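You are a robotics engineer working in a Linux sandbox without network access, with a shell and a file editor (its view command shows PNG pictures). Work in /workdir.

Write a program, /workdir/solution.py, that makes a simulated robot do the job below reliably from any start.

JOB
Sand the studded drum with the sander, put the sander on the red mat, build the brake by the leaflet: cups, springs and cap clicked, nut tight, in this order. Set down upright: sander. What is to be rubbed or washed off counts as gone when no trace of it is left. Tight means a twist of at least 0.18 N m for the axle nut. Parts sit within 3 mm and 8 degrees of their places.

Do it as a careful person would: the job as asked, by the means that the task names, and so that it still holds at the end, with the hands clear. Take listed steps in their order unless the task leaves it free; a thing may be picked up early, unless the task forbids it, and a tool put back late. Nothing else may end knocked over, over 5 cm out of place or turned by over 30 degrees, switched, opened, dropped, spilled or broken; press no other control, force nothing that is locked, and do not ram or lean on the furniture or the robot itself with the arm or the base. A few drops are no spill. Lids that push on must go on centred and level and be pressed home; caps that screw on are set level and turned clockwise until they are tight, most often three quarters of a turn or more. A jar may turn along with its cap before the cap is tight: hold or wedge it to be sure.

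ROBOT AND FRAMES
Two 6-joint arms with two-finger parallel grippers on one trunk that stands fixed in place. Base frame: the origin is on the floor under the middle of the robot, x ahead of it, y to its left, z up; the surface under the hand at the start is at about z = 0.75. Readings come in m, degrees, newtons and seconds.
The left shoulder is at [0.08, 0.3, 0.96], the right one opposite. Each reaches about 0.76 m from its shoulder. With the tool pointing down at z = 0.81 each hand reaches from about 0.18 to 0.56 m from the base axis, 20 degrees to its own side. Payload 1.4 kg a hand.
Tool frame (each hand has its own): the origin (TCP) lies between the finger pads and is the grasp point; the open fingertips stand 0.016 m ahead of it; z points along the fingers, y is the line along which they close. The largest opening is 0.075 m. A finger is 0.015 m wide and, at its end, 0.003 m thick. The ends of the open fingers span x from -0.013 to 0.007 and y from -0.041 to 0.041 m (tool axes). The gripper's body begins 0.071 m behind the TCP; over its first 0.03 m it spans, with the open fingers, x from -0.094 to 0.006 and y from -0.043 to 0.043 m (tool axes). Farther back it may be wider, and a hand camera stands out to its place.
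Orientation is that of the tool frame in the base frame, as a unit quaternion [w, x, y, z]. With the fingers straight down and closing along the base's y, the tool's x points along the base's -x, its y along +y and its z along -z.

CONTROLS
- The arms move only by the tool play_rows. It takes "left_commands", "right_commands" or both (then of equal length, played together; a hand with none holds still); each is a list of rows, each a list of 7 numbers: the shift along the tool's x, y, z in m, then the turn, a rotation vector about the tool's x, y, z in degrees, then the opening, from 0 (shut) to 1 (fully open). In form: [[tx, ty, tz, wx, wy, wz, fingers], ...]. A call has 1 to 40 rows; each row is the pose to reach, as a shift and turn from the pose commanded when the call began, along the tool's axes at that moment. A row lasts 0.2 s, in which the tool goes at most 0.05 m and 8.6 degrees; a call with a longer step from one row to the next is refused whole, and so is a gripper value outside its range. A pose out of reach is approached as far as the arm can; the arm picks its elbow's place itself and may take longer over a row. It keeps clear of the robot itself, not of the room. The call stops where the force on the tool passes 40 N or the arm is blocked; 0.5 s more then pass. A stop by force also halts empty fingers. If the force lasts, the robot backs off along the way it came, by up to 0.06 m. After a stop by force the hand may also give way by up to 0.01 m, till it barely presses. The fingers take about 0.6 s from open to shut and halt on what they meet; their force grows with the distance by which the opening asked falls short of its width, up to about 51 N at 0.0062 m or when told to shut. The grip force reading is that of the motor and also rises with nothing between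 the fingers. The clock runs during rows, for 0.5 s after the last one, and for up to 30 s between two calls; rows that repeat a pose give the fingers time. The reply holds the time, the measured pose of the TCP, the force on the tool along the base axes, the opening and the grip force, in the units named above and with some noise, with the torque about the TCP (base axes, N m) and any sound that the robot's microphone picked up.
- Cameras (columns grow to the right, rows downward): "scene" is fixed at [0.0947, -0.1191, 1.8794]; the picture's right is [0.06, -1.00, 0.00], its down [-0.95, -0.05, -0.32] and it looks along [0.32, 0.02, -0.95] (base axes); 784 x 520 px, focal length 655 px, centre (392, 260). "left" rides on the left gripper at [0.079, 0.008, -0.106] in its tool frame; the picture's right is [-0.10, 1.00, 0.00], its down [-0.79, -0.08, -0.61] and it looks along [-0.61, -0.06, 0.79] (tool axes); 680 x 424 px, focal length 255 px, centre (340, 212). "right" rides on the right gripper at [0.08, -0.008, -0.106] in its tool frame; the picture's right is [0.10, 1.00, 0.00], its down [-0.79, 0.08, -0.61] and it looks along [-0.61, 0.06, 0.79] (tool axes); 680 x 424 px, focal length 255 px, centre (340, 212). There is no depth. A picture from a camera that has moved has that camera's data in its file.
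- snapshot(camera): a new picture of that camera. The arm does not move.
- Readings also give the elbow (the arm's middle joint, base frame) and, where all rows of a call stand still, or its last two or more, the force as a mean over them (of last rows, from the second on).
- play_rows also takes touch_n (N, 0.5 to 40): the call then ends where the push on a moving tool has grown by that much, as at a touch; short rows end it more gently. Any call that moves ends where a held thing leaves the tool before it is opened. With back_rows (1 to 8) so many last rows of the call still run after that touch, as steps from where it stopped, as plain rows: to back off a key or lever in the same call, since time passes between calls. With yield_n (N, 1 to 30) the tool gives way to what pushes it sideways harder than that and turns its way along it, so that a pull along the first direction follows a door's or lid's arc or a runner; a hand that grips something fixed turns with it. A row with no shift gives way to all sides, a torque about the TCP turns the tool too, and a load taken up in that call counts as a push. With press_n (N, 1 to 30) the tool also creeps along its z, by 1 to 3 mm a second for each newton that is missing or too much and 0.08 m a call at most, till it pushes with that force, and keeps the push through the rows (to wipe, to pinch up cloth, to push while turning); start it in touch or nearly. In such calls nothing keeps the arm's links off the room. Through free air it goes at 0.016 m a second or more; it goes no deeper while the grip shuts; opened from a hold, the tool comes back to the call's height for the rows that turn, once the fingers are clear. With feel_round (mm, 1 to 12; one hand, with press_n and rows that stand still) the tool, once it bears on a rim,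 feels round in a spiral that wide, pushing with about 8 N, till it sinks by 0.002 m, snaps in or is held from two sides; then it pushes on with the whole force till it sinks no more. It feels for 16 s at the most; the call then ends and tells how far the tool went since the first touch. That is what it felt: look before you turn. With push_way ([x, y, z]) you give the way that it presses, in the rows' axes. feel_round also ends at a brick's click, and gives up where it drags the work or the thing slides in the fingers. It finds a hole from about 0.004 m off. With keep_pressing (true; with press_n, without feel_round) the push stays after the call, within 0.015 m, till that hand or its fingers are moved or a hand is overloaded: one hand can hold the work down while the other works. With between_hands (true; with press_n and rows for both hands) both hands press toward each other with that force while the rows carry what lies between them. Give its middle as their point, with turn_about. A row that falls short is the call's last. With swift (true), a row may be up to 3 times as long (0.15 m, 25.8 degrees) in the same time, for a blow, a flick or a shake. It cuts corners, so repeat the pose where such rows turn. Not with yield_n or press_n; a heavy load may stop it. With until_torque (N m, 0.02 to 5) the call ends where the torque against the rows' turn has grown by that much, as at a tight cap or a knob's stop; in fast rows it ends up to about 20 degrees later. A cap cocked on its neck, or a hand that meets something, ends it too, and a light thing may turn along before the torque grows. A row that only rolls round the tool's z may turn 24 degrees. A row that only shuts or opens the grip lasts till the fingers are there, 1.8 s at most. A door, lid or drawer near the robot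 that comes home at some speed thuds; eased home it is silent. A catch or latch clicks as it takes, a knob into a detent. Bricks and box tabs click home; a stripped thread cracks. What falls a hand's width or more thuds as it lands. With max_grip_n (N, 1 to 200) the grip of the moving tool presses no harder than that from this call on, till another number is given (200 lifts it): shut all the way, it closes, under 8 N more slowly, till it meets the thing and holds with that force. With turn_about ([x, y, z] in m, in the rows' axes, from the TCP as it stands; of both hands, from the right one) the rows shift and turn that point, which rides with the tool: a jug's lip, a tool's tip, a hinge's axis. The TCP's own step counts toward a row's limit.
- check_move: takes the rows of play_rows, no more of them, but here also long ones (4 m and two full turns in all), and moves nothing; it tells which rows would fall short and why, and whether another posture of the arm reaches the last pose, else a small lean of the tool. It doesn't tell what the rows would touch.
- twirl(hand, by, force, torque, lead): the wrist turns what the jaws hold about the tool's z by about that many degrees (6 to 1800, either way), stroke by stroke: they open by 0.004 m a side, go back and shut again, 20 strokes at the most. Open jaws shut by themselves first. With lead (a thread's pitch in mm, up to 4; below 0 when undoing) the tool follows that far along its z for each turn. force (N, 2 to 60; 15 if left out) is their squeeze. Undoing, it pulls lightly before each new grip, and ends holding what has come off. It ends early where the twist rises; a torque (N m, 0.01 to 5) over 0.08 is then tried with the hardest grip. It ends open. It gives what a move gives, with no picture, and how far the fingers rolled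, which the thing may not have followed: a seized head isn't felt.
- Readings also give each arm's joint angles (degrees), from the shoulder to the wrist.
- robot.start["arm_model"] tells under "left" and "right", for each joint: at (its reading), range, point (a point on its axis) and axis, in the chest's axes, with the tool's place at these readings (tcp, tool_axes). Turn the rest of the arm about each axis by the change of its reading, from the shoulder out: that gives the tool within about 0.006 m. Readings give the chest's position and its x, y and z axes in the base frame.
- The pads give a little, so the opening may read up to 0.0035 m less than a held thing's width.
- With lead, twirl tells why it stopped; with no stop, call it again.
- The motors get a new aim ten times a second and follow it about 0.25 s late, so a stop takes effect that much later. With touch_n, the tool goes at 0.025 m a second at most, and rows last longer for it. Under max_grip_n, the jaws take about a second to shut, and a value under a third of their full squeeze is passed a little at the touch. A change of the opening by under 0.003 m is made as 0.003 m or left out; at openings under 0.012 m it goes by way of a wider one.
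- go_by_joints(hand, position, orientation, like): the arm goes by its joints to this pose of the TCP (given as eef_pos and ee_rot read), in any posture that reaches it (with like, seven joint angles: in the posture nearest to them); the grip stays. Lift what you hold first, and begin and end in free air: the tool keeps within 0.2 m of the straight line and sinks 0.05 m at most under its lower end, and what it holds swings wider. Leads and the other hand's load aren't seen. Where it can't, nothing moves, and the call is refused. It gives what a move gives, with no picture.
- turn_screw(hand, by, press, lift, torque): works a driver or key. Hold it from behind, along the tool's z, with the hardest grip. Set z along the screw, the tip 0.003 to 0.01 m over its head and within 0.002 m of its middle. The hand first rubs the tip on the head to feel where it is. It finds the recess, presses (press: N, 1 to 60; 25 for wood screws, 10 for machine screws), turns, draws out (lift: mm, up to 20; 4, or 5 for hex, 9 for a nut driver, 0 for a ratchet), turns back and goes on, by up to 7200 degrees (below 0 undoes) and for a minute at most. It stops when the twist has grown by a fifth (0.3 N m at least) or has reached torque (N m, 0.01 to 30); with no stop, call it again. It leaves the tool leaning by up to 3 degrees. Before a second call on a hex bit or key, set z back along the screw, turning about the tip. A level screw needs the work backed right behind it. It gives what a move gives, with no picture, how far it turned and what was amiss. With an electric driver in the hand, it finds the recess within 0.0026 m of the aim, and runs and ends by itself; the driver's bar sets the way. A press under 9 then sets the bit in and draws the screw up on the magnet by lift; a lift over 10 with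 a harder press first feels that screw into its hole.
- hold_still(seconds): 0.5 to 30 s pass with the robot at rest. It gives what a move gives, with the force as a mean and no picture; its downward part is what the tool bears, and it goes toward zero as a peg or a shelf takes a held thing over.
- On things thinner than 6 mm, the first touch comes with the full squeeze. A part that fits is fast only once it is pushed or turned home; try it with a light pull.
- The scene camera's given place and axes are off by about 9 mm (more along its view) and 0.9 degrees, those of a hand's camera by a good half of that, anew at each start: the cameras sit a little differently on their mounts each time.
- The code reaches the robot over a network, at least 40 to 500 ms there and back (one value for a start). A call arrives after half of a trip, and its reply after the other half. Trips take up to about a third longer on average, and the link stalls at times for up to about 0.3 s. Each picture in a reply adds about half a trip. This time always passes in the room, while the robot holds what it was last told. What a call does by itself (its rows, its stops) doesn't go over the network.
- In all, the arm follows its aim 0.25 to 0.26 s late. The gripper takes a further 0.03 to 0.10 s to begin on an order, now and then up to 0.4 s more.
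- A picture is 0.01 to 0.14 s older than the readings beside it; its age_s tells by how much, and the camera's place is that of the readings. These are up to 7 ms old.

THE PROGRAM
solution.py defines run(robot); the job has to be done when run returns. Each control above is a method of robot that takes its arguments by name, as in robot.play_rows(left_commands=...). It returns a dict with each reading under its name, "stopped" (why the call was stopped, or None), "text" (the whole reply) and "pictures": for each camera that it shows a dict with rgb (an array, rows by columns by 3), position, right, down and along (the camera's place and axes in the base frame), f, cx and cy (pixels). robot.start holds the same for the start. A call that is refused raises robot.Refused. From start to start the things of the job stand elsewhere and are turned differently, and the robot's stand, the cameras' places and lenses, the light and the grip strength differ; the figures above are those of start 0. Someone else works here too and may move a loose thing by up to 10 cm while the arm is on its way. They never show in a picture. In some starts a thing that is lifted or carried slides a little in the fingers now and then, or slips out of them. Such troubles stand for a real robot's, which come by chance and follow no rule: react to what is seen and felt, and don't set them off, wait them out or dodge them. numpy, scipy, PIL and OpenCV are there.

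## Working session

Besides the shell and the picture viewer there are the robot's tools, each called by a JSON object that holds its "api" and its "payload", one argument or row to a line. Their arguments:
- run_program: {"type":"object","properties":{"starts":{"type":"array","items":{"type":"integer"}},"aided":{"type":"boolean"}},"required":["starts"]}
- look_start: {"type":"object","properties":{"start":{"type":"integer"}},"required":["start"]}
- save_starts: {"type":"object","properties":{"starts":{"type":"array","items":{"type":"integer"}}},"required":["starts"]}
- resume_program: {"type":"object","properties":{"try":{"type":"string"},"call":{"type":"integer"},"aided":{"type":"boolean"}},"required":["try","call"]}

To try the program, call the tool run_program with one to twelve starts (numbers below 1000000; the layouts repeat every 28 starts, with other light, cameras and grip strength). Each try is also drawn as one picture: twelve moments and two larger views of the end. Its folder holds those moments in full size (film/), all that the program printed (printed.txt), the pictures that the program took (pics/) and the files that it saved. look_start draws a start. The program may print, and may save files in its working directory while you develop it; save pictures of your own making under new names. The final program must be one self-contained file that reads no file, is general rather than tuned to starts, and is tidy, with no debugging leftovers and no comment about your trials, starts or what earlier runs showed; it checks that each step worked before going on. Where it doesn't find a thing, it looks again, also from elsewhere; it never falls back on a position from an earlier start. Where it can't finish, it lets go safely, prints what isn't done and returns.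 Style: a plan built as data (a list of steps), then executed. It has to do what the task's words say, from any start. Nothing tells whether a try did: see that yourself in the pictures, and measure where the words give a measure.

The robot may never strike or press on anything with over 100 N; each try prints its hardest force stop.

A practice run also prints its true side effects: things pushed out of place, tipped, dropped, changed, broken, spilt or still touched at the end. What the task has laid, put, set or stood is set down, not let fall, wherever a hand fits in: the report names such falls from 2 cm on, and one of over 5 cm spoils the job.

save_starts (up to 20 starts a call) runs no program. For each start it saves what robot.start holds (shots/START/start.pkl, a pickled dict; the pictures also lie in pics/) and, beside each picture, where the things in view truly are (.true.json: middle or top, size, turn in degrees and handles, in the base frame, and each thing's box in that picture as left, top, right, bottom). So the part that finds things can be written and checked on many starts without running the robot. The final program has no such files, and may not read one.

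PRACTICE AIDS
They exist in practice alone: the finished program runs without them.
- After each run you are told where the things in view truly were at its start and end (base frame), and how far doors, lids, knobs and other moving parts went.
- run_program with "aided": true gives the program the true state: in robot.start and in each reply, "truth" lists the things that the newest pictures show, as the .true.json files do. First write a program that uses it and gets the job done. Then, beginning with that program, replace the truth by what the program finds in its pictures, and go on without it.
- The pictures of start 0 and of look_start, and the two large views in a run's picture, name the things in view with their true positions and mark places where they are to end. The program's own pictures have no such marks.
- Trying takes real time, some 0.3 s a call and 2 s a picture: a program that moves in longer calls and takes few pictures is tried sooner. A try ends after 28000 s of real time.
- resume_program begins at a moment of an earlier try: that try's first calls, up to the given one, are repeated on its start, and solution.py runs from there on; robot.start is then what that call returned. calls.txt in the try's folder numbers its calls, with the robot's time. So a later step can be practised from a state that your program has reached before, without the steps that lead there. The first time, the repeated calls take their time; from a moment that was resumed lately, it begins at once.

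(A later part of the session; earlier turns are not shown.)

```bash
cd /workdir; cat src/d_kin.py src/e_belief.py src/f_parts.py
```

```text
# ---------------------------------------------------------------------------------------------
# The arms' kinematics. Joints: base, shoulder, elbow, wrist pitch, wrist swing, roll.
# ---------------------------------------------------------------------------------------------

SIDES = {"left": 1, "right": -1}
UPPER_ARM, FOREARM, FOREARM_BEND, WRIST = 264.0, 252.3, 13.78, 74.0
TCP_FROM_WRIST = np.array([44.0, 0.0, 166.4])
LINK_MASSES = {1: (1.2, (0, 0, 132)), 2: (0.8, (0, 0, 130)), 3: (0.4, (-20, 0, 50)), 4: (0.4, (0, 0, 20)),
               5: (0.7, (10, 0, 80))}


def shoulder(side):
    return np.array([60.0, 300.0 * SIDES[side], 210.0])


def link_poses(side, joints):
    """The poses of the six links, each with its origin on its joint's axis, and of the tool."""
    s, joints = SIDES[side], np.moveaxis(joints, -1, 0)
    steps = (shift(*shoulder(side)) @ rz(-s * joints[0]), shift(20) @ ry(joints[1]),
             shift(z=UPPER_ARM) @ ry(joints[2] - FOREARM_BEND), shift(z=FOREARM) @ ry(joints[3] + FOREARM_BEND),
             shift(z=WRIST) @ rx(s * (90 - joints[4])), rz(-s * joints[5]), shift(*TCP_FROM_WRIST))
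    return list(itertools.accumulate(steps, np.matmul))


def forward(side, joints):
    return link_poses(side, joints)[-1]


def inverse(side, pose):
    """The joint angles for one or many poses of the tool, elbow up; NaN where the arm is too short."""
    s = SIDES[side]
    x, y, z = np.moveaxis(pose[..., :3, 3] - pose[..., :3, :3] @ TCP_FROM_WRIST - shoulder(side), -1, 0)
    base = angle_of(x, y)
    local = rz(-base) @ pose
    pitch = angle_of(local[..., 2, 2], local[..., 0, 2]) % 360
    local = ry(-pitch) @ local
    swing = angle_of(local[..., 2, 2], -local[..., 1, 2])
    local = rx(-swing) @ local
    roll = angle_of(local[..., 0, 0], local[..., 1, 0])
    out = np.hypot(x, y) - 20 - WRIST * np.sin(np.radians(pitch))
    up = z - WRIST * np.cos(np.radians(pitch))
    cosine = (out ** 2 + up ** 2 - UPPER_ARM ** 2 - FOREARM ** 2) / (2 * UPPER_ARM * FOREARM)
    bend = np.arccos(np.where(np.abs(cosine) <= 1, cosine, np.nan))
    upper = angle_of(up, out) - angle_of(UPPER_ARM + FOREARM * cosine, FOREARM * np.sin(bend))
    elbow = np.degrees(bend) + FOREARM_BEND
    return np.stack([-s * base, upper, elbow, pitch - upper - elbow, 90 - s * swing, -s * roll], -1)


def screws(side, links):
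    """Columns: the motion, in the base's axes, for one degree of each joint."""
    s = SIDES[side]
    axes = np.array([link[:3, k] * sign for link, k, sign in zip(links, (2, 1, 1, 1, 0, 2), (-s, 1, 1, 1, -s, -s))])
    return np.c_[np.radians(np.cross([link[:3, 3] for link in links[:6]], axes)), axes].T


def joint_torques(side, joints, force, point, torque=(0.0, 0.0, 0.0)):
    """What a force (N) at a point of the tool and a torque (N m) come to at the joints."""
    moment = np.cross(point, force) / 1000 + torque
    return screws(side, link_poses(side, joints)).T @ np.r_[np.degrees(force) / 1000, moment]


def weight_torques(side, joints):
    links = link_poses(side, joints)
    motions, torques = screws(side, links), np.zeros(6)
    for k, (mass, centre) in LINK_MASSES.items():
        force = -9.81 * mass * UP
        torques[:k + 1] += motions[:, :k + 1].T @ np.r_[np.degrees(force), np.cross(apply(links[k], centre), force)] / 1000
    return torques


# ---------------------------------------------------------------------------------------------
# Belief: one Gaussian over the arms' errors and the things' poses, sharpened by every picture.
# A frame is a function of the unknowns; it gives a pose and that pose's motion for each unknown.
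# ---------------------------------------------------------------------------------------------


class Belief:
    def __init__(self):
        self.mean, self.cov, self.blocks = np.zeros(0), np.zeros((0, 0)), {}

    def reset(self, key, sigma, mean=0.0):
        """Forgets a block of unknowns, or makes a new one."""
        if key not in self.blocks:
            self.blocks[key] = slice(len(self.mean), len(self.mean) + len(sigma))
            self.mean, self.cov = np.pad(self.mean, (0, len(sigma))), np.pad(self.cov, (0, len(sigma)))
        self.fade(key, np.zeros(len(sigma)), sigma)
        self.mean[self.blocks[key]] = mean

    def fade(self, key, kept, sigma):
        """Keeps a share of each unknown of a block and adds fresh doubt."""
        block = self.blocks[key]
        self.mean[block] *= kept
        self.cov[block] *= np.reshape(kept, (-1, 1))
        self.cov[:, block] *= kept
        self.cov[block, block] += np.diag(np.square(sigma))

    def stepped(self, x, key, pose, pivot, outer=None):
        """The frame at a pose within an outer one, moved by a block's step along and about a pivot's axes."""
        block = self.blocks[key]
        parent, motion = outer(x) if outer else (np.eye(4), np.zeros((6, len(x))))
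        motion[:, block] += adjoint(parent @ pivot @ shift(*x[block][:3]))
        return parent @ pivot @ step_pose(x[block]) @ inv(pivot) @ pose, motion

    def slid(self, picture, camera, sight, reach):
        """The unknowns, changed so that a sight lies where its whole outline fits best, within a reach in pixels."""
        (pose,), chain = self.relative(self.mean, camera, [sight])
        outline = Outline(picture, sight.shape, pose)
        slopes = outline.slopes(pose) @ chain
        offsets = outline.across @ outline.slide(reach)[0]
        return self.mean + self.cov @ np.linalg.solve(slopes.T @ slopes @ self.cov + 30 * np.eye(len(self.mean)), slopes.T @ offsets)

    def fit(self, picture, camera, sights, hiders=NO_FACES, reach=0, spreads=SPREADS):
        """The belief as it would be after laying the sights on the picture."""
        x = self.slid(picture, camera, sights[0], reach) if reach else self.mean.copy()
        size = 7 * len(sights)
        doubt = np.diag(np.concatenate([sight.doubt for sight in sights]) ** 2)
        extra = np.zeros(size)
        for spread in spreads:
            poses, chain = self.relative(x, camera, sights)
            faces = [apply(pose, sight.shape.faces) for sight, pose in zip(sights, poses)]
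            fixed = apply(inv(camera(self.mean)[0]), hiders)
            outlines = [Outline(picture, sight.shape, pose, np.concatenate([fixed] + faces[:k] + faces[k + 1:]))
                        .search(2 * spread + 1) for k, (sight, pose) in enumerate(zip(sights, poses))]
            prior = chain @ self.cov @ chain.T + doubt
            origin = chain @ (x - self.mean)
            all_slopes = [outline.slopes(pose) for outline, pose in zip(outlines, poses)]
            for _ in range(4):
                steps = chain @ (x - self.mean) + extra
                weight, pull, scores = np.zeros((size, size)), np.zeros(size), []
                for k, (outline, slopes) in enumerate(zip(outlines, all_slopes)):
                    block = slice(7 * k, 7 * k + 7)
                    gaps = slopes @ (steps - origin)[block]
                    targets, weights = outline.targets(gaps, spread)
                    scores.append(weights.sum() / max(len(gaps), 1))
                    weights = weights / (1 + spread) ** 2 * 2
                    weight[block, block] = slopes.T @ (slopes * weights[:, None])
                    pull[block] = slopes.T @ (weights * (targets - gaps))
                gain = np.linalg.inv(np.eye(size) + weight @ prior)
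                drive = gain @ (pull + weight @ steps)
                x, extra = self.mean + self.cov @ chain.T @ drive, doubt @ drive
        linked = self.cov @ chain.T
        cov = self.cov - linked @ gain @ weight @ linked.T
        return Fit(x, (cov + cov.T) / 2, scores, [len(outline.index) for outline in outlines],
                   float(np.sqrt(drive @ prior @ drive)))

    @staticmethod
    def relative(x, camera, sights):
        eye, eye_motion = camera(x)
        poses, chain = [], np.zeros((len(sights), 7, len(x)))
        for k, sight in enumerate(sights):
            pose, motion = sight.frame(x)
            poses.append(inv(eye) @ pose)
            chain[k, :6] = adjoint(inv(pose)) @ (motion - eye_motion)
        return poses, chain.reshape(-1, len(x))

    def accept(self, fit):
        self.mean, self.cov = fit.mean, fit.cov


@dataclass
class Fit:
    mean: np.ndarray
    cov: np.ndarray
    scores: list      # for each sight, the share of its edge samples that met an edge
    counts: list      # for each sight, the number of its edge samples in view
    surprise: float   # how far the unknowns moved, in standard deviations


@dataclass
class Sight:
    """A shape that rides on a frame."""
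    shape: Shape
    frame: object

    @property
    def doubt(self):
        """The error of the model itself, as a step and as a swell of the outline in pixels."""
        reach = np.ptp(self.shape.points, axis=0).max() / 2
        return np.r_[[0.12] * 3, [np.degrees(0.12 / reach)] * 3, 0.25]


class Thing:
    """A thing of some kind; it stands on the bench or rides on a holder (a hand or another thing)."""

    def __init__(self, belief, kind, pose, sigma):
        self.belief, self.kind = belief, kind
        self.put(pose, sigma)

    def put(self, pose, sigma, holder=None, pivot=None):
        """Starts afresh from a pose within the holder, with doubts along and about a pivot's axes."""
        self.base, self.holder = pose, holder
        self.pivot = shift(*apply(pose, self.kind.middle)) if pivot is None else pivot
        self.belief.reset(self, sigma)

    def loosen(self, sigma):
        self.belief.fade(self, np.ones(6), sigma)

    def frame(self, x):
        return self.belief.stepped(x, self, self.base, self.pivot, self.holder and self.holder.frame)

    @property
    def pose(self):
        return self.frame(self.belief.mean)[0]

    @property
    def sight(self):
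        return Sight(self.kind.shape, self.frame)


# ---------------------------------------------------------------------------------------------
# The things of the job. The plate's x points from the anchor pins to the cylinder's pocket.
# ---------------------------------------------------------------------------------------------

DECK, COLLAR_TOP, SHOULDER_TOP, SPINDLE_TOP = 45.3, 70.5, 137.9, 156.4
ANCHOR, HOLD_DOWN, SPRING_HOLE, POCKET = (-55.2, 16.1), (0.1, 56.45), (37.0, 43.3), 56.0
ANCHOR_TOP, HOLD_DOWN_TOP, SHOE_WEB, DRUM_FOOT = 66.4, 68.7, 59.3, 42.7

PLATE_SHAPE = joined(
    lathe([(0, 36.3, 0), (100.45, 36.3, 1), (100.45, 45.3, 1), (97.55, 45.3, 3), (97.55, 38.2, 0), (71.8, 38.2, 0),
           (71.8, DECK, 0), (0, DECK, 0)], OLIVE, 96, 3),
    lathe([(0, DECK, 0), (14, DECK, 1), (14, COLLAR_TOP, 1), (9.93, COLLAR_TOP, 0), (9.93, SHOULDER_TOP - 1, 1),
           (8.93, SHOULDER_TOP, 1), (6.6, SHOULDER_TOP, 0), (6.6, SPINDLE_TOP - 1.5, 1), (5.1, SPINDLE_TOP, 1),
           (0, SPINDLE_TOP, 0)], GREY),
    *(pin(4.92, DECK, ANCHOR_TOP, 2, GREY).placed(shift(ANCHOR[0], s * ANCHOR[1])) for s in (1, -1)),
    *(pin(2.24, DECK, HOLD_DOWN_TOP, 1, GREY).placed(shift(HOLD_DOWN[0], s * HOLD_DOWN[1])) for s in (1, -1)),
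    unmatched(prism(box(-75, 75, -75, 75), 0, 11, RED)))

CYLINDER_BOOT = lathe([(0, 13.1, 0), (9.45, 13.1, 0), (9.45, 16.55, 1), (6.95, 18.95, 1), (0, 18.95, 0)], BLACK)
CYLINDER_SHAPE = joined(
    joined(lathe([(0, -13.1, 0), (9.8, -13.1, 2), (10.85, -12.1, 1), (10.85, 12.1, 1), (9.8, 13.1, 2), (0, 13.1, 0)], STEEL),
           CYLINDER_BOOT, CYLINDER_BOOT.placed(rx(180))).placed(shift(z=16) @ ry(90)),
    prism(box(-11.75, 11.75, -9.6, 9.6), 0, 10.1, STEEL, marks=(1, 2)))

# The right shoe about the plate's axis, with z = 0 in the middle of its web; the left one is the same turned over.
SHOE_SHAPE = joined(
    prism(np.r_[arc(66, 207.3, 333.7, 24), [(64.1, -20.3), (48.5, -20.3)], arc(45.3, 324.5, 215, 16),
                arc(10.4, 23.4, 203.9, 5, (-55, -15.7))], -1.4, 1.4, BLACK, [ring(5.37, 20, (-55, -15.7))], (1, 1), 1.5),
    prism(np.r_[arc(68.5, 207.3, 333.7, 24), arc(66, 333.7, 207.3, 24)], -14, 14, BLACK, marks=(1, 1)),
    prism(np.r_[arc(71.9, 211.8, 329.5, 24), arc(68.5, 329.5, 211.8, 24)], -13.5, 13.5, CREAM, marks=(1, 3))
).placed(shift(-0.07, -0.88) @ rz(-0.49))

CUP_SHAPE = lathe([(2.75, 0, 0), (8.5, 0, 0), (8.5, 1.8, 1), (6.3, 1.8, 0), (6.3, 10.2, 0), (8.5, 10.2, 0), (8.5, 12, 3),
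                   (2.75, 12, 3), (2.75, 0, 0)], BRASS, 48, 1.5)

# The spring about its coil's middle, hooks down.
SPRING_HOOK = rod((24, 0, 0.2), (42.6, 0, -5.05), 1.3, RED) + rod((42.6, 0, -5.05), (43.3, 0, -13), 1.3, RED)
SPRING_SHAPE = joined(lathe([(0, -24, 0), (5.1, -24, 1), (5.1, 24, 1), (0, 24, 0)], RED).placed(ry(90)),
                      SPRING_HOOK, SPRING_HOOK.placed(rz(180)))

BEARING_SHAPE = lathe([(10.1, 0, 0), (21, 0, 0), (21, 12, 3), (18.45, 12, 3), (18.45, 11.4, 0), (13.15, 11.4, 0),
                       (13.15, 12, 3), (10.1, 12, 3), (10.1, 0, 0)], STEEL)
SPACER_SHAPE = lathe([(10.3, 0, 0), (13.35, 0, 1), (13.35, 44, 2), (10.3, 44, 3), (10.3, 0, 0)], BLACK)
WASHER_SHAPE = lathe([(7.4, 0, 0), (16, 0, 0), (16, 3, 3), (7.4, 3, 3), (7.4, 0, 0)], STEEL)
NUT_SHAPE = prism(ring(12.6, 6), 0, 12, BRASS, [ring(7.2, 24)], (1, 3), 1.5)
CAP_SHAPE = lathe([(0, 0, 0), (29.5, 0, 0), (29.5, 7.3, 3), (24.85, 7.3, 0), (24.85, 25.4, 3), (20.5, 30, 1), (0, 30, 0)], STEEL)

CONE = np.array([(74.85, 45.1), (48.5, 66.8)])
STUD, STUD_WIDTH, STUD_ANGLES = 38.05, 9.2, (45, 135, 225, 315)
DRUM_SHAPE = joined(
    unmatched(lathe([(0, 0, 0), (94, 0, 0), (94, 12, 0), (89, 44, 0), (*CONE[0], 0), (*CONE[1], 0), (0, 60, 0)], STEEL)),
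    lathe([(*CONE[1], 0), (47.5, 66, 0), (27.8, 66, 0), (27.8, 95, 1), (26.8, 96, 2), (21.15, 96, 2), (21.15, 85.1, 0),
           (14.7, 85.1, 2), (14.7, 60, 0), (0, 60, 0)], STEEL),
    *(pin(STUD_WIDTH / 2, 66, 87.4, 0.3, GOLD).placed(rz(angle) @ shift(STUD)) for angle in STUD_ANGLES))
RUST_SHAPE = lathe([(CONE[0, 0] + 0.5, CONE[0, 1], 0), (*CONE[0], 2), (*CONE[1], 2), (CONE[1, 0] - 0.5, CONE[1, 1], 0)], RUST, 96, 3)

SANDER_SHAPE = (prism(box(-30, 30, -16, 16), 0, 15.1, BLACK, marks=(1, 1))
                + prism(box(-28.5, 28.5, -14, 14), 15.1, 36, YELLOW, marks=(2, 1)))
MAT_SHAPE = prism(box(-48, 48, -36, 36), 0, 5, RED, marks=(1, 1), spacing=3)

RACK_SHAPE = joined(prism(box(-45, 45, -16, 16), 0, 10.7, CREAM),
                    *(prism(box(x - 2, x + 2, -16, 16), 10.7, 14, CREAM, marks=(0, 2)) for x in (-38, -22, 22, 38)))
STAND_SHAPE = lathe([(0, 0, 0), (30, 0, 0), (30, 3, 0), (11, 3, 0), (11, 12, 0), (0, 12, 0)], CREAM)
LEAFLET_SHAPE = (prism([(-96, 0), (-94, 0), (55, 265), (53, 265)], -210, 210, WHITE, marks=(1, 1), spacing=6)
                 + unmatched(prism([(-90, 0), (96, 0), (45, 170)], -205, 205, WHITE))).placed(rx(90))
```

```bash
cd /workdir; cat src/g_hand.py src/h_room.py
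```

```text
# ---------------------------------------------------------------------------------------------
# A hand: where it truly is, and how its soft, sticky joints are brought to a pose.
# ---------------------------------------------------------------------------------------------

FULL_OPENING = 75.0
JOINT_RANGE = np.array([[-140, -80, 24, -84, 8, -114], [80, 112, 170, 84, 172, 114]])
USUAL_TORQUES = np.array([0, 9, 5, 0.7, 0, 0])
PLAY = 0.18
ERROR_SIGMA = np.array([[1.0, 0.8, 0.8, 2.2, 1.8, 2.2],       # of the joints' zeros
                        [0.0, 0.03, 0.04, 0.15, 0.15, 0.2],   # of their bend under 1 N m
                        [0.04, 0.03, 0.02, 0.02, 0.04, 0.04]])  # of their backlash
ERROR_MEAN = np.array([[0.0] * 6, [0.0, 0.045, 0.03, 0.6, 0.7, 0.3], [0.16, 0.04, 0.0, 0.0, 0.07, 0.06]])
WOBBLE = np.array([0.05, 0.04, 0.05, 0.12, 0.12, 0.12])

# z; x of the edge on the camera's side and of the far edge; y of the inner and the outer face
FINGER_SECTIONS = [(-49, 6.3, -67.1, 3.1, 23.4), (-39, 6.3, -56.2, 2.6, 19.3), (-27, 6.3, -44.4, 2.0, 14.3),
                   (-15, 6.3, -33.5, 1.5, 9.0), (-3, 6.2, -23.1, 0.95, 6.0), (7, 6.2, -14.6, 0.5, 4.5),
                   (14, 6.2, -8.6, 0.2, 3.2), (16, 5.5, -6.2, 0.3, 2.9), (17, 4.2, -4.1, 0.6, 2.3)]
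FINGERS = {s: loft([[(x, s * y, z) for x, y in [(far, inner), (near, inner), (near, outer), (far, outer)][::s]]
                    for z, near, far, inner, outer in FINGER_SECTIONS], BLACK, ends=(0, 1)) for s in (1, -1)}
PALM = (prism(box(-95, 8, -66, 66), -84, -49, BLACK) + prism(box(-85, -10, -34, 34), -250, -84, BLACK)).faces
STALK = (prism(box(0, 70, -10, 10), -126, -102, BLACK) + prism(box(62, 104, -32, 32), -134, -92, BLACK)).faces
BEAM = prism(ring(48, 6), -0.15, 1.15, BLACK).faces


def read_pose(reply, side):
    pose = shift(*np.array(reply[f"{side}_eef_pos"]) * 1000 - BENCH)
    pose[:3, :3] = Rotation.from_quat(np.roll(reply[f"{side}_ee_rot"], -1)).as_matrix()
    return pose


class Gripper:
    """Where a hand, its fingers and its camera truly are, given the readings."""

    def __init__(self, belief, side, start):
        self.belief, self.side = belief, side
        self.mount = inv(read_pose(start, side)) @ Picture(start["pictures"][side]).told
        self.joints = np.delete(start[f"{side}_joint angles"], 2)
        self.slack = np.zeros(6)
        belief.reset((side, "errors"), ERROR_SIGMA.ravel(), ERROR_MEAN.ravel())
        belief.reset((side, "wobble"), WOBBLE)
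        belief.reset((side, "foot"), [4.0, 3.0, 2.0, 0.3, 0.5, 0.0])
        belief.reset((side, "mount"), [4.5, 3.5, 4.5, 0.3, 0.3, 0.3])
        belief.reset((side, "jaws"), [0.2])
        self.opening = FULL_OPENING
        self.weight, self.bears = 0.0, np.zeros(3)   # of the load, and where on the tool it hangs
        self.push = np.zeros(3)                      # the force that the tool is to put on what it touches
        self.read(start)

    def read(self, reply, way=()):
        """Takes in a reply; way: joint angles that the arm has passed since the last one."""
        joints = inverse(self.side, read_pose(reply, self.side))
        told = np.delete(reply[f"{self.side}_joint angles"], 2)
        if not np.abs(joints - told).max() < 0.5:
            joints = told
        steps = np.diff([self.joints, *way, joints], axis=0)
        for step in steps:
            self.slack = np.clip(self.slack + step / PLAY, -1, 1)
        kept = np.exp(-np.abs(steps).sum(0) / 12)
        self.belief.fade((self.side, "wobble"), kept, WOBBLE * np.sqrt(1 - kept ** 2))
        opening = reply[f"{self.side}_opening"] * 1000
        if opening != self.opening:
            self.belief.reset((self.side, "jaws"), [0.1 if opening > FULL_OPENING - 0.5 else 0.4 if opening else 3.0])
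        self.joints, self.opening = joints, opening
        self.force = np.array(reply[f"{self.side}_ft_force"])
        self.torque = np.array(reply[f"{self.side}_wrist_torque"])
        self.terms = self.error_terms(joints, self.slack)

    def burden(self, joints):
        """The torques on the joints from the load and from the push."""
        point = apply(forward(self.side, joints), self.bears)
        return joint_torques(self.side, joints, -self.weight * UP - self.push, point)

    def error_terms(self, joints, slack):
        torques = weight_torques(self.side, joints) + self.burden(joints) - USUAL_TORQUES
        return np.hstack([np.eye(6), np.diag(torques), -np.diag(slack)])

    def error(self, x):
        blocks = self.belief.blocks
        return self.terms @ x[blocks[self.side, "errors"]] + x[blocks[self.side, "wobble"]]

    def frame(self, x):
        links = link_poses(self.side, self.joints + self.error(x))
        motion, turns = np.zeros((6, len(x))), screws(self.side, links)
        motion[:, self.belief.blocks[self.side, "errors"]] = turns @ self.terms
        motion[:, self.belief.blocks[self.side, "wobble"]] = turns
        motion[:, self.belief.blocks[self.side, "foot"]] = adjoint(shift(*shoulder(self.side)))
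        return self.foot(x) @ links[-1], motion

    def foot(self, x):
        place = shift(*shoulder(self.side))
        return place @ step_pose(x[self.belief.blocks[self.side, "foot"]]) @ inv(place)

    def camera(self, x):
        return self.belief.stepped(x, (self.side, "mount"), self.mount, shift(*self.mount[:3, 3]), self.frame)

    def finger(self, sign, x):
        (pose, motion), block = self.frame(x), self.belief.blocks[self.side, "jaws"]
        motion[:3, block] = sign * pose[:3, 1:2] / 2
        return pose @ shift(y=sign * (self.opening + x[block][0]) / 2), motion

    @property
    def pose(self):
        return self.frame(self.belief.mean)[0]

    @property
    def eye(self):
        return self.camera(self.belief.mean)[0]

    @property
    def body(self):
        return apply(self.pose, PALM)

    @property
    def solid(self):
        """All of the hand and the arm that may hide things from another camera."""
        joints = [link[:3, 3] for link in link_poses(self.side, self.joints)[1:5]]
        fingers = [apply(sight.frame(self.belief.mean)[0], sight.shape.faces) for sight in self.sights]
        arm = [apply(along(*pair), BEAM * [1, 1, np.linalg.norm(pair[1] - pair[0])]) for pair in itertools.pairwise(joints)]
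        return np.concatenate([self.body, apply(self.pose, STALK), *fingers, *arm])

    @property
    def sights(self):
        return [Sight(shape, functools.partial(self.finger, sign)) for sign, shape in FINGERS.items()]


ROWS_PER_CALL, ROW_SHIFT, ROW_TURN = 40, 42.0, 7.5
FRICTION = np.array([0.35, 0.9, 0.6, 0.45, 0.45, 0.45])          # how far each joint trails its aim
STIFFNESS = np.array([1.4, 1.4, 1.4, 0.175, 0.175, 0.175])       # N m for each degree that it trails


class Failed(Exception):
    """A step did not work."""


class Lost(Failed):
    """A thing is not where it was thought to be."""

    def __init__(self, thing, words="is not where it should be"):
        super().__init__(f"the {thing.kind.name} {words}")
        self.thing = thing


class NoWay(Failed):
    """A hand has not moved, as there is no free way."""


def between(first, second, share):
    """The pose that is a share of the way from one pose to another."""
    return first @ step_pose(share * pose_step(inv(first) @ second))


def row_count(first, second, pace):
    step = pose_step(inv(first) @ second)
    return max(np.linalg.norm(step[:3]) / min(pace, ROW_SHIFT), np.linalg.norm(step[3:]) / ROW_TURN)


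class Hand(Gripper):
    stays = False   # where it is, while the other one moves

    def __init__(self, robot, belief, side):
        super().__init__(belief, side, robot.start)
        self.robot, self.aim, self.jaws, self.synced = robot, self.joints.copy(), FULL_OPENING, False
        self.ahead, self.bias = np.zeros(6), np.zeros(6)
        self.held, self.grasp, self.parked, self.clicks = None, None, False, 0

    def joints_for(self, pose):
        """The readings at which the tool is truly at a pose."""
        joints = inverse(self.side, inv(self.foot(self.belief.mean)) @ pose)
        if np.isnan(joints).any():
            raise Failed(f"the {self.side} arm is too short")
        errors = self.belief.mean[self.belief.blocks[self.side, "errors"]]
        return joints - self.error(self.belief.mean) - (self.error_terms(joints, self.slack) - self.terms) @ errors

    def play(self, aims, jaws=None, **options):
        """Sends joint aims as rows, and tells why the robot stopped, if it did."""
        self.jaws = self.jaws if jaws is None else float(np.clip(jaws, 0, FULL_OPENING))
        rows, stride = [], 3.0 if options.get("swift") else 1.05
        for last, aim in zip([self.aim, *aims], aims):
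            count = int(row_count(forward(self.side, last), forward(self.side, aim), ROW_SHIFT) / stride) + 1
            rows += list(np.linspace(last, aim, count + 1)[1:])
        for first in range(0, len(rows), ROWS_PER_CALL):
            batch = np.clip(rows[first:first + ROWS_PER_CALL], JOINT_RANGE[0] - 4, JOINT_RANGE[1] + 3)
            origin = inv(forward(self.side, self.aim))
            commands = [[*pose_step(origin @ forward(self.side, aim)) / [1e3, 1e3, 1e3, 1, 1, 1], self.jaws / FULL_OPENING]
                        for aim in batch]
            reply = self.call(self.robot.play_rows, **{f"{self.side}_commands": np.array(commands).tolist()}, **options)
            way = list(itertools.accumulate(batch, lambda q, aim: np.clip(q, aim - FRICTION, aim + FRICTION),
                                            initial=self.joints))
            self.read(reply, way if not reply["stopped"] and np.abs(batch - self.aim).max() > 4 else ())
            self.aim = batch[-1]
            trouble = reply["stopped"] or next((reply[key] for key in reply if "out of reach" in key), None)
            if trouble:
                self.aim, self.synced = self.joints.copy(), False
            self.check_hold()
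            if trouble:
                return trouble
        return None

    def call(self, control, **arguments):
        try:
            self.reply = control(**arguments)
        except self.robot.Refused as refusal:
            raise Failed(f"the {self.side} arm refused a move: {refusal}") from None
        self.clicks += "snap" in str(self.reply.get("heard"))
        return self.reply

    def check_hold(self):
        if self.held and (self.opening < max(self.grasp.width - 7, self.grasp.width / 3) or "left the tool" in str(self.reply["stopped"])):
            thing, self.held = self.held, None
            raise Lost(thing)

    def jump(self, aim):
        """Gives the robot a joint aim outright, and tells why it stopped, if it did."""
        pose = forward(self.side, aim)
        quaternion = np.roll(Rotation.from_matrix(pose[:3, :3]).as_quat(), 1)
        self.read(self.call(self.robot.go_by_joints, hand=self.side, position=((pose[:3, 3] + BENCH) / 1000).tolist(),
                            orientation=quaternion.tolist(), like=np.insert(aim, 2, 0).tolist()))
        self.synced = not self.reply["stopped"]
        self.aim = aim if self.synced else self.joints.copy()
        self.check_hold()
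        return self.reply["stopped"]

    def relax(self):
        """Stops pushing, and stays where it is."""
        self.push = np.zeros(3)
        self.follow([self.joints])

    def sync(self):
        """In free air: the robot's own aim is unknown after a stop."""
        if not self.synced:
            self.jump(self.aim)

    def lead(self, way):
        """Aims that draw the joints along a way: each runs ahead by its friction and by its burden."""
        aims = []
        for last, joints in zip([self.joints, *way], way):
            self.ahead = np.clip(self.ahead + 6 * (joints - last), -FRICTION, FRICTION)
            aims.append(joints + self.ahead + self.bias - self.burden(joints) / STIFFNESS)
        return aims

    def follow(self, way, jaws=None, **options):
        return self.play(self.lead(way), jaws, **options)

    def line(self, goal, pace=ROW_SHIFT, start=None):
        """The joint readings along a straight line to a pose."""
        start = self.pose if start is None else start
        count = max(1, int(np.ceil(row_count(start, goal, pace))))
        return [self.joints_for(between(start, goal, k / count)) for k in range(1, count + 1)]

    def go(self, goal, pace=ROW_SHIFT, jaws=None, **options):
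        return self.follow(self.line(goal, pace), jaws, **options)

    def settle(self, goal, point=(0, 0, 0), tolerance=(1.0, 1.0), tries=6):
        """Brings a point of the tool to where a pose has it, within tolerances sideways and in height."""
        for attempt in range(tries + 1):
            miss = apply(goal, point) - apply(self.pose, point)
            off = np.hypot(*miss[:2]) / tolerance[0], abs(miss[2]) / tolerance[1]
            if max(off) < 1 or attempt == tries:
                return max(off)
            self.play([self.nudge(self.joints_for(goal))])

    def nudge(self, target):
        """The aim that works the joints, which have stuck short of a target, on towards it."""
        error = target - self.joints
        self.ahead = np.clip(np.where(error * self.ahead < 0, 0.4 * self.ahead, self.ahead) + 3 * error, -FRICTION, FRICTION)
        self.bias += np.where(np.abs(self.ahead) == FRICTION, 0.3 * error.clip(-1, 1), 0)
        return target + self.ahead + self.bias - self.burden(target) / STIFFNESS

    @property
    def points(self):
        """Points all over the hand and the forearm."""
        elbow, wrist, swing = (link[:3, 3] for link in link_poses(self.side, self.joints)[2:5])
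        centres = np.r_[apply(self.pose, HAND_BALLS[:, :3]), np.linspace(elbow, wrist, 8), [swing]]
        radii = np.r_[HAND_BALLS[:, 3], [ARM_RADIUS] * 9]
        skin = centres[:, None] + radii[:, None, None] * ALL_ROUND
        return np.r_[skin.reshape(-1, 3), apply(self.pose, finger_points(self.opening))]

    def snapshot(self):
        return Picture(self.robot.snapshot(camera=self.side)["pictures"][self.side])


def tool_pose(position, yaw, pitch, roll=0.0):
    """The fingers point down, then are raised by pitch towards the heading yaw."""
    return shift(*position) @ rz(yaw) @ ry(180 - pitch) @ rz(roll)


# ---------------------------------------------------------------------------------------------
# Room: what stands in the arms' way, and ways round it.
# ---------------------------------------------------------------------------------------------


def cloud(faces, spacing=3.0):
    """Points all over some triangles."""
    counts = np.ceil(np.linalg.norm(faces - np.roll(faces, 1, 1), axis=2).max(1) / spacing + 1e-6).astype(int)
    points = []
    for n in np.unique(counts):
        shares = np.array([(i, j, n - i - j) for i in range(n + 1) for j in range(n + 1 - i)]) / n
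        points.append((shares @ faces[counts == n]).reshape(-1, 3))
    points = np.concatenate(points)
    return points[np.unique(np.round(points / spacing * 1.2).astype(int), axis=0, return_index=True)[1]]


FINGER_CLOUDS = {s: np.r_[cloud(shape.faces[shape.faces[..., 2].min(1) > -4], 2.2), cloud(shape.faces, 7)]
                 for s, shape in FINGERS.items()}
FINGER_CORNERS = np.unique(FINGERS[1].faces.reshape(-1, 3), axis=0)
HAND_BALLS = np.array([(x, y, -86, 15) for x in np.linspace(-81, -7, 6) for y in np.linspace(-30, 30, 5)]
                      + [(x, y, -62, 9) for x in np.linspace(-72, -3, 6) for y in (-25, 25)]
                      + [(-44, y, z, 38) for y, z in ((-12, -115), (12, -115), (0, -140), (0, -166))]
                      + [(x, 0, -114, 14) for x in (10, 30, 50)] + [(84, y, -112, 24) for y in (-8, 8)], float)
ALL_ROUND = unit(cloud(prism(box(-1, 1, -1, 1), -1, 1, GREY).faces, 0.6))
ARM_RADIUS, WAY_MARGIN = 42.0, 18.0
PLATFORM = np.array([168.0, 132.0])   # x of the front edge and z of the top of the robot's own stand


def finger_points(opening):
    return np.concatenate([points + [0, s * opening / 2, 0] for s, points in FINGER_CLOUDS.items()])


def finger_height(poses, opening):
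    """How high the fingers' lowest point is over the bench."""
    up = poses[..., 2, :3].copy()
    up[..., 1] = -np.abs(up[..., 1])
    return (up @ FINGER_CORNERS.T).min(-1) + up[..., 1] * opening / 2 + poses[..., 2, 3]


def way_back(pose):
    """The way back from a pose of the tool: as upright as the jaws allow."""
    closing = pose[..., :3, 1]
    return unit(UP - closing * closing[..., 2:])


def backed(pose, distance):
    moved = pose.copy()
    moved[..., :3, 3] += way_back(pose) * distance
    return moved


def strain(joints):
    """The cost of a posture: near the arm's full stretch, near a joint's end, or far twisted."""
    room = np.minimum(joints - JOINT_RANGE[0], JOINT_RANGE[1] - joints)
    ends = (np.clip(1 - room / [20, 20, 35, 20, 20, 15], 0, 1) ** 2).sum(-1) * 3
    return np.nan_to_num(ends + np.abs(joints[..., 4] - 90) / 90 + np.abs(joints[..., 5]) / 150, nan=np.inf, posinf=np.inf)


class Room:
    """The obstacles for one hand, as points; load: points of what it holds, in the tool's frame."""

    def __init__(self, hand, points, load=np.zeros((0, 3))):
        self.side, self.load = hand.side, load
        self.unfoot, self.error = inv(hand.foot(hand.belief.mean)), hand.error(hand.belief.mean)
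        self.tree = cKDTree(points, balanced_tree=False, compact_nodes=True)

    def gap(self, points, radii=0.0, far=20.0):
        bound = far + np.max(radii)
        distances = self.tree.query(points, eps=0.05, distance_upper_bound=bound)[0]
        return (distances.clip(0, bound) - radii).min(-1, initial=far)

    def joints(self, poses):
        """The joint angles for poses; NaN where the arm cannot take them or the hand meets the robot or the bench."""
        joints = inverse(self.side, self.unfoot @ poses)
        both = np.stack([joints, joints - self.error])
        fits = np.asarray(((both > JOINT_RANGE[0] + 2) & (both < JOINT_RANGE[1] - 2)).all((0, -1)))
        centres, radii = apply(poses[fits], HAND_BALLS[:, :3]), HAND_BALLS[:, 3]
        stand = np.linalg.norm(np.maximum(centres[..., ::2] - PLATFORM, 0), axis=-1)
        foot = np.linalg.norm(np.maximum(centres - shoulder(self.side), [-np.inf, -np.inf, 0]), axis=-1) - 108
        fits[fits] = (np.minimum.reduce([stand, foot, centres[..., 2] + 8]) - radii).min(-1) > 3
        return np.where(fits[..., None], joints, np.nan)

    def arm_gap(self, poses, joints):
        elbow, wrist, swing = (link[..., :3, 3] for link in link_poses(self.side, joints)[2:5])
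        centres = np.concatenate([np.linspace(elbow, wrist, 8), np.linspace(wrist, swing, 3)[1:]])
        return np.minimum(self.gap(np.moveaxis(centres, 0, -2), ARM_RADIUS),
                          self.gap(apply(poses, HAND_BALLS[:, :3]), HAND_BALLS[:, 3]))

    def free(self, poses, opening):
        """The least free space round the arm, the fingers and the load, for each of some poses."""
        joints = self.joints(poses)
        points = apply(poses, np.r_[finger_points(opening)[::3], self.load])
        gaps = np.minimum.reduce([self.arm_gap(poses, np.nan_to_num(joints)), self.gap(points), points[..., 2].min(-1)])
        return np.where(np.isnan(joints).any(-1), -100.0, gaps)

    def bounds(self, poses, opening, rise=0.0):
        """What speaks against the tool's being at poses, and some way above them, as far as the arm and the bench go."""
        height = finger_height(poses, opening)
        costs, open_ones = np.full(height.shape, np.inf), (height > -0.6) & (poses[..., 2, 2] < -0.1)
        costs[open_ones] = strain(self.joints(poses[open_ones])) + np.clip(1 - height[open_ones] / 1.5, 0, None) / 2
        open_ones = costs < np.inf
        costs[open_ones] += np.where(np.isnan(self.joints(backed(poses[open_ones], 25))).any(-1), np.inf, 0)
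        if rise:
            costs[open_ones] = np.maximum(costs[open_ones], strain(self.joints(shift(z=rise) @ poses[open_ones])))
        return costs

    def crowding(self, pose, opening):
        """What speaks against a pose, and the way to it, for the things around."""
        arm = self.arm_gap(pose, self.joints(pose))
        if arm < 3:
            return np.inf
        fingers = self.gap(apply(np.stack([pose, backed(pose, 10)]), finger_points(opening)), far=6).min()
        return np.inf if fingers < 1.4 else 2 * max(1 - arm / 15, 0) + 2 * max(1 - fingers / 5, 0)

    def raised(self, pose, height, opening=None):
        """The pose at no less than a height, moved aside as far as the arm and, given an opening, the room need."""
        asides = np.r_[[[0, 0]], *(ring(radius, 8) for radius in (15, 35, 60, 100, 140))]
        outward = rz(heading(pose[:3, 3] - shoulder(self.side)))
        poses = np.repeat(pose[None], len(asides), 0)
        poses[:, :3, 3] += apply(outward, np.c_[asides, np.full(len(asides), max(height - pose[2, 3], 0))])
        costs = np.linalg.norm(asides, axis=1) + np.where(np.isnan(self.joints(poses)).any(1), np.inf, 0)
        near = np.argsort(costs, kind="stable")[:17]
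        if opening is not None and costs[near[0]] < np.inf:
            costs[near] -= 4 * self.free(poses[near], opening)
        return poses[near[costs[near].argmin()]] if costs[near[0]] < np.inf else pose

    def clear_of(self, pose, distance):
        """The pose drawn back from a grasp by a distance, or by as much of it as the arm can."""
        poses = np.array([backed(pose, share * distance) for share in (1, 0.85, 0.7, 0.5, 0.3, 0)])
        return poses[np.isnan(self.joints(poses)).any(1).argmin()]

    def stretch(self, first, second):
        """Poses between two, evenly spread in the joints."""
        ends = inverse(self.side, self.unfoot @ np.stack([first, second]))
        if np.isnan(ends).any():
            return second[None]
        count = int(max(row_count(first, second, 20), np.abs(ends[1] - ends[0]).max() / 5)) + 1
        return inv(self.unfoot) @ forward(self.side, np.linspace(*ends, count + 1)[1:])

    def way(self, start, goal, opening):
        """Poses that lead to a goal, as low as the room allows; None if there is no way."""
        ends = np.stack([start, goal])
        spaces = self.free(ends, opening)
        if spaces[1] < -5:
            return None
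        best, least = None, -15.0
        for height in [None, *np.arange(ends[:, 2, 3].min() + 25, 380, 25)]:
            stops = [start, goal] if height is None else [start, *(self.raised(end, height, opening) for end in ends), goal]
            poses = np.concatenate([self.stretch(*pair) for pair in itertools.pairwise(stops)])
            distances = np.linalg.norm(poses[:, None, :3, 3] - ends[:, :3, 3], axis=2)
            needed = np.where(spaces > -100, spaces - 3 + 0.25 * distances, np.where(distances < 30, -100, WAY_MARGIN))
            gaps = self.free(poses, opening)
            spare = (gaps - needed.min(1).clip(None, WAY_MARGIN)).min()
            if spare >= 0:
                return poses
            if spare > least + 1 and gaps.min() > min(spaces.min() - 2, 3):
                best, least = poses, spare
        return best
```

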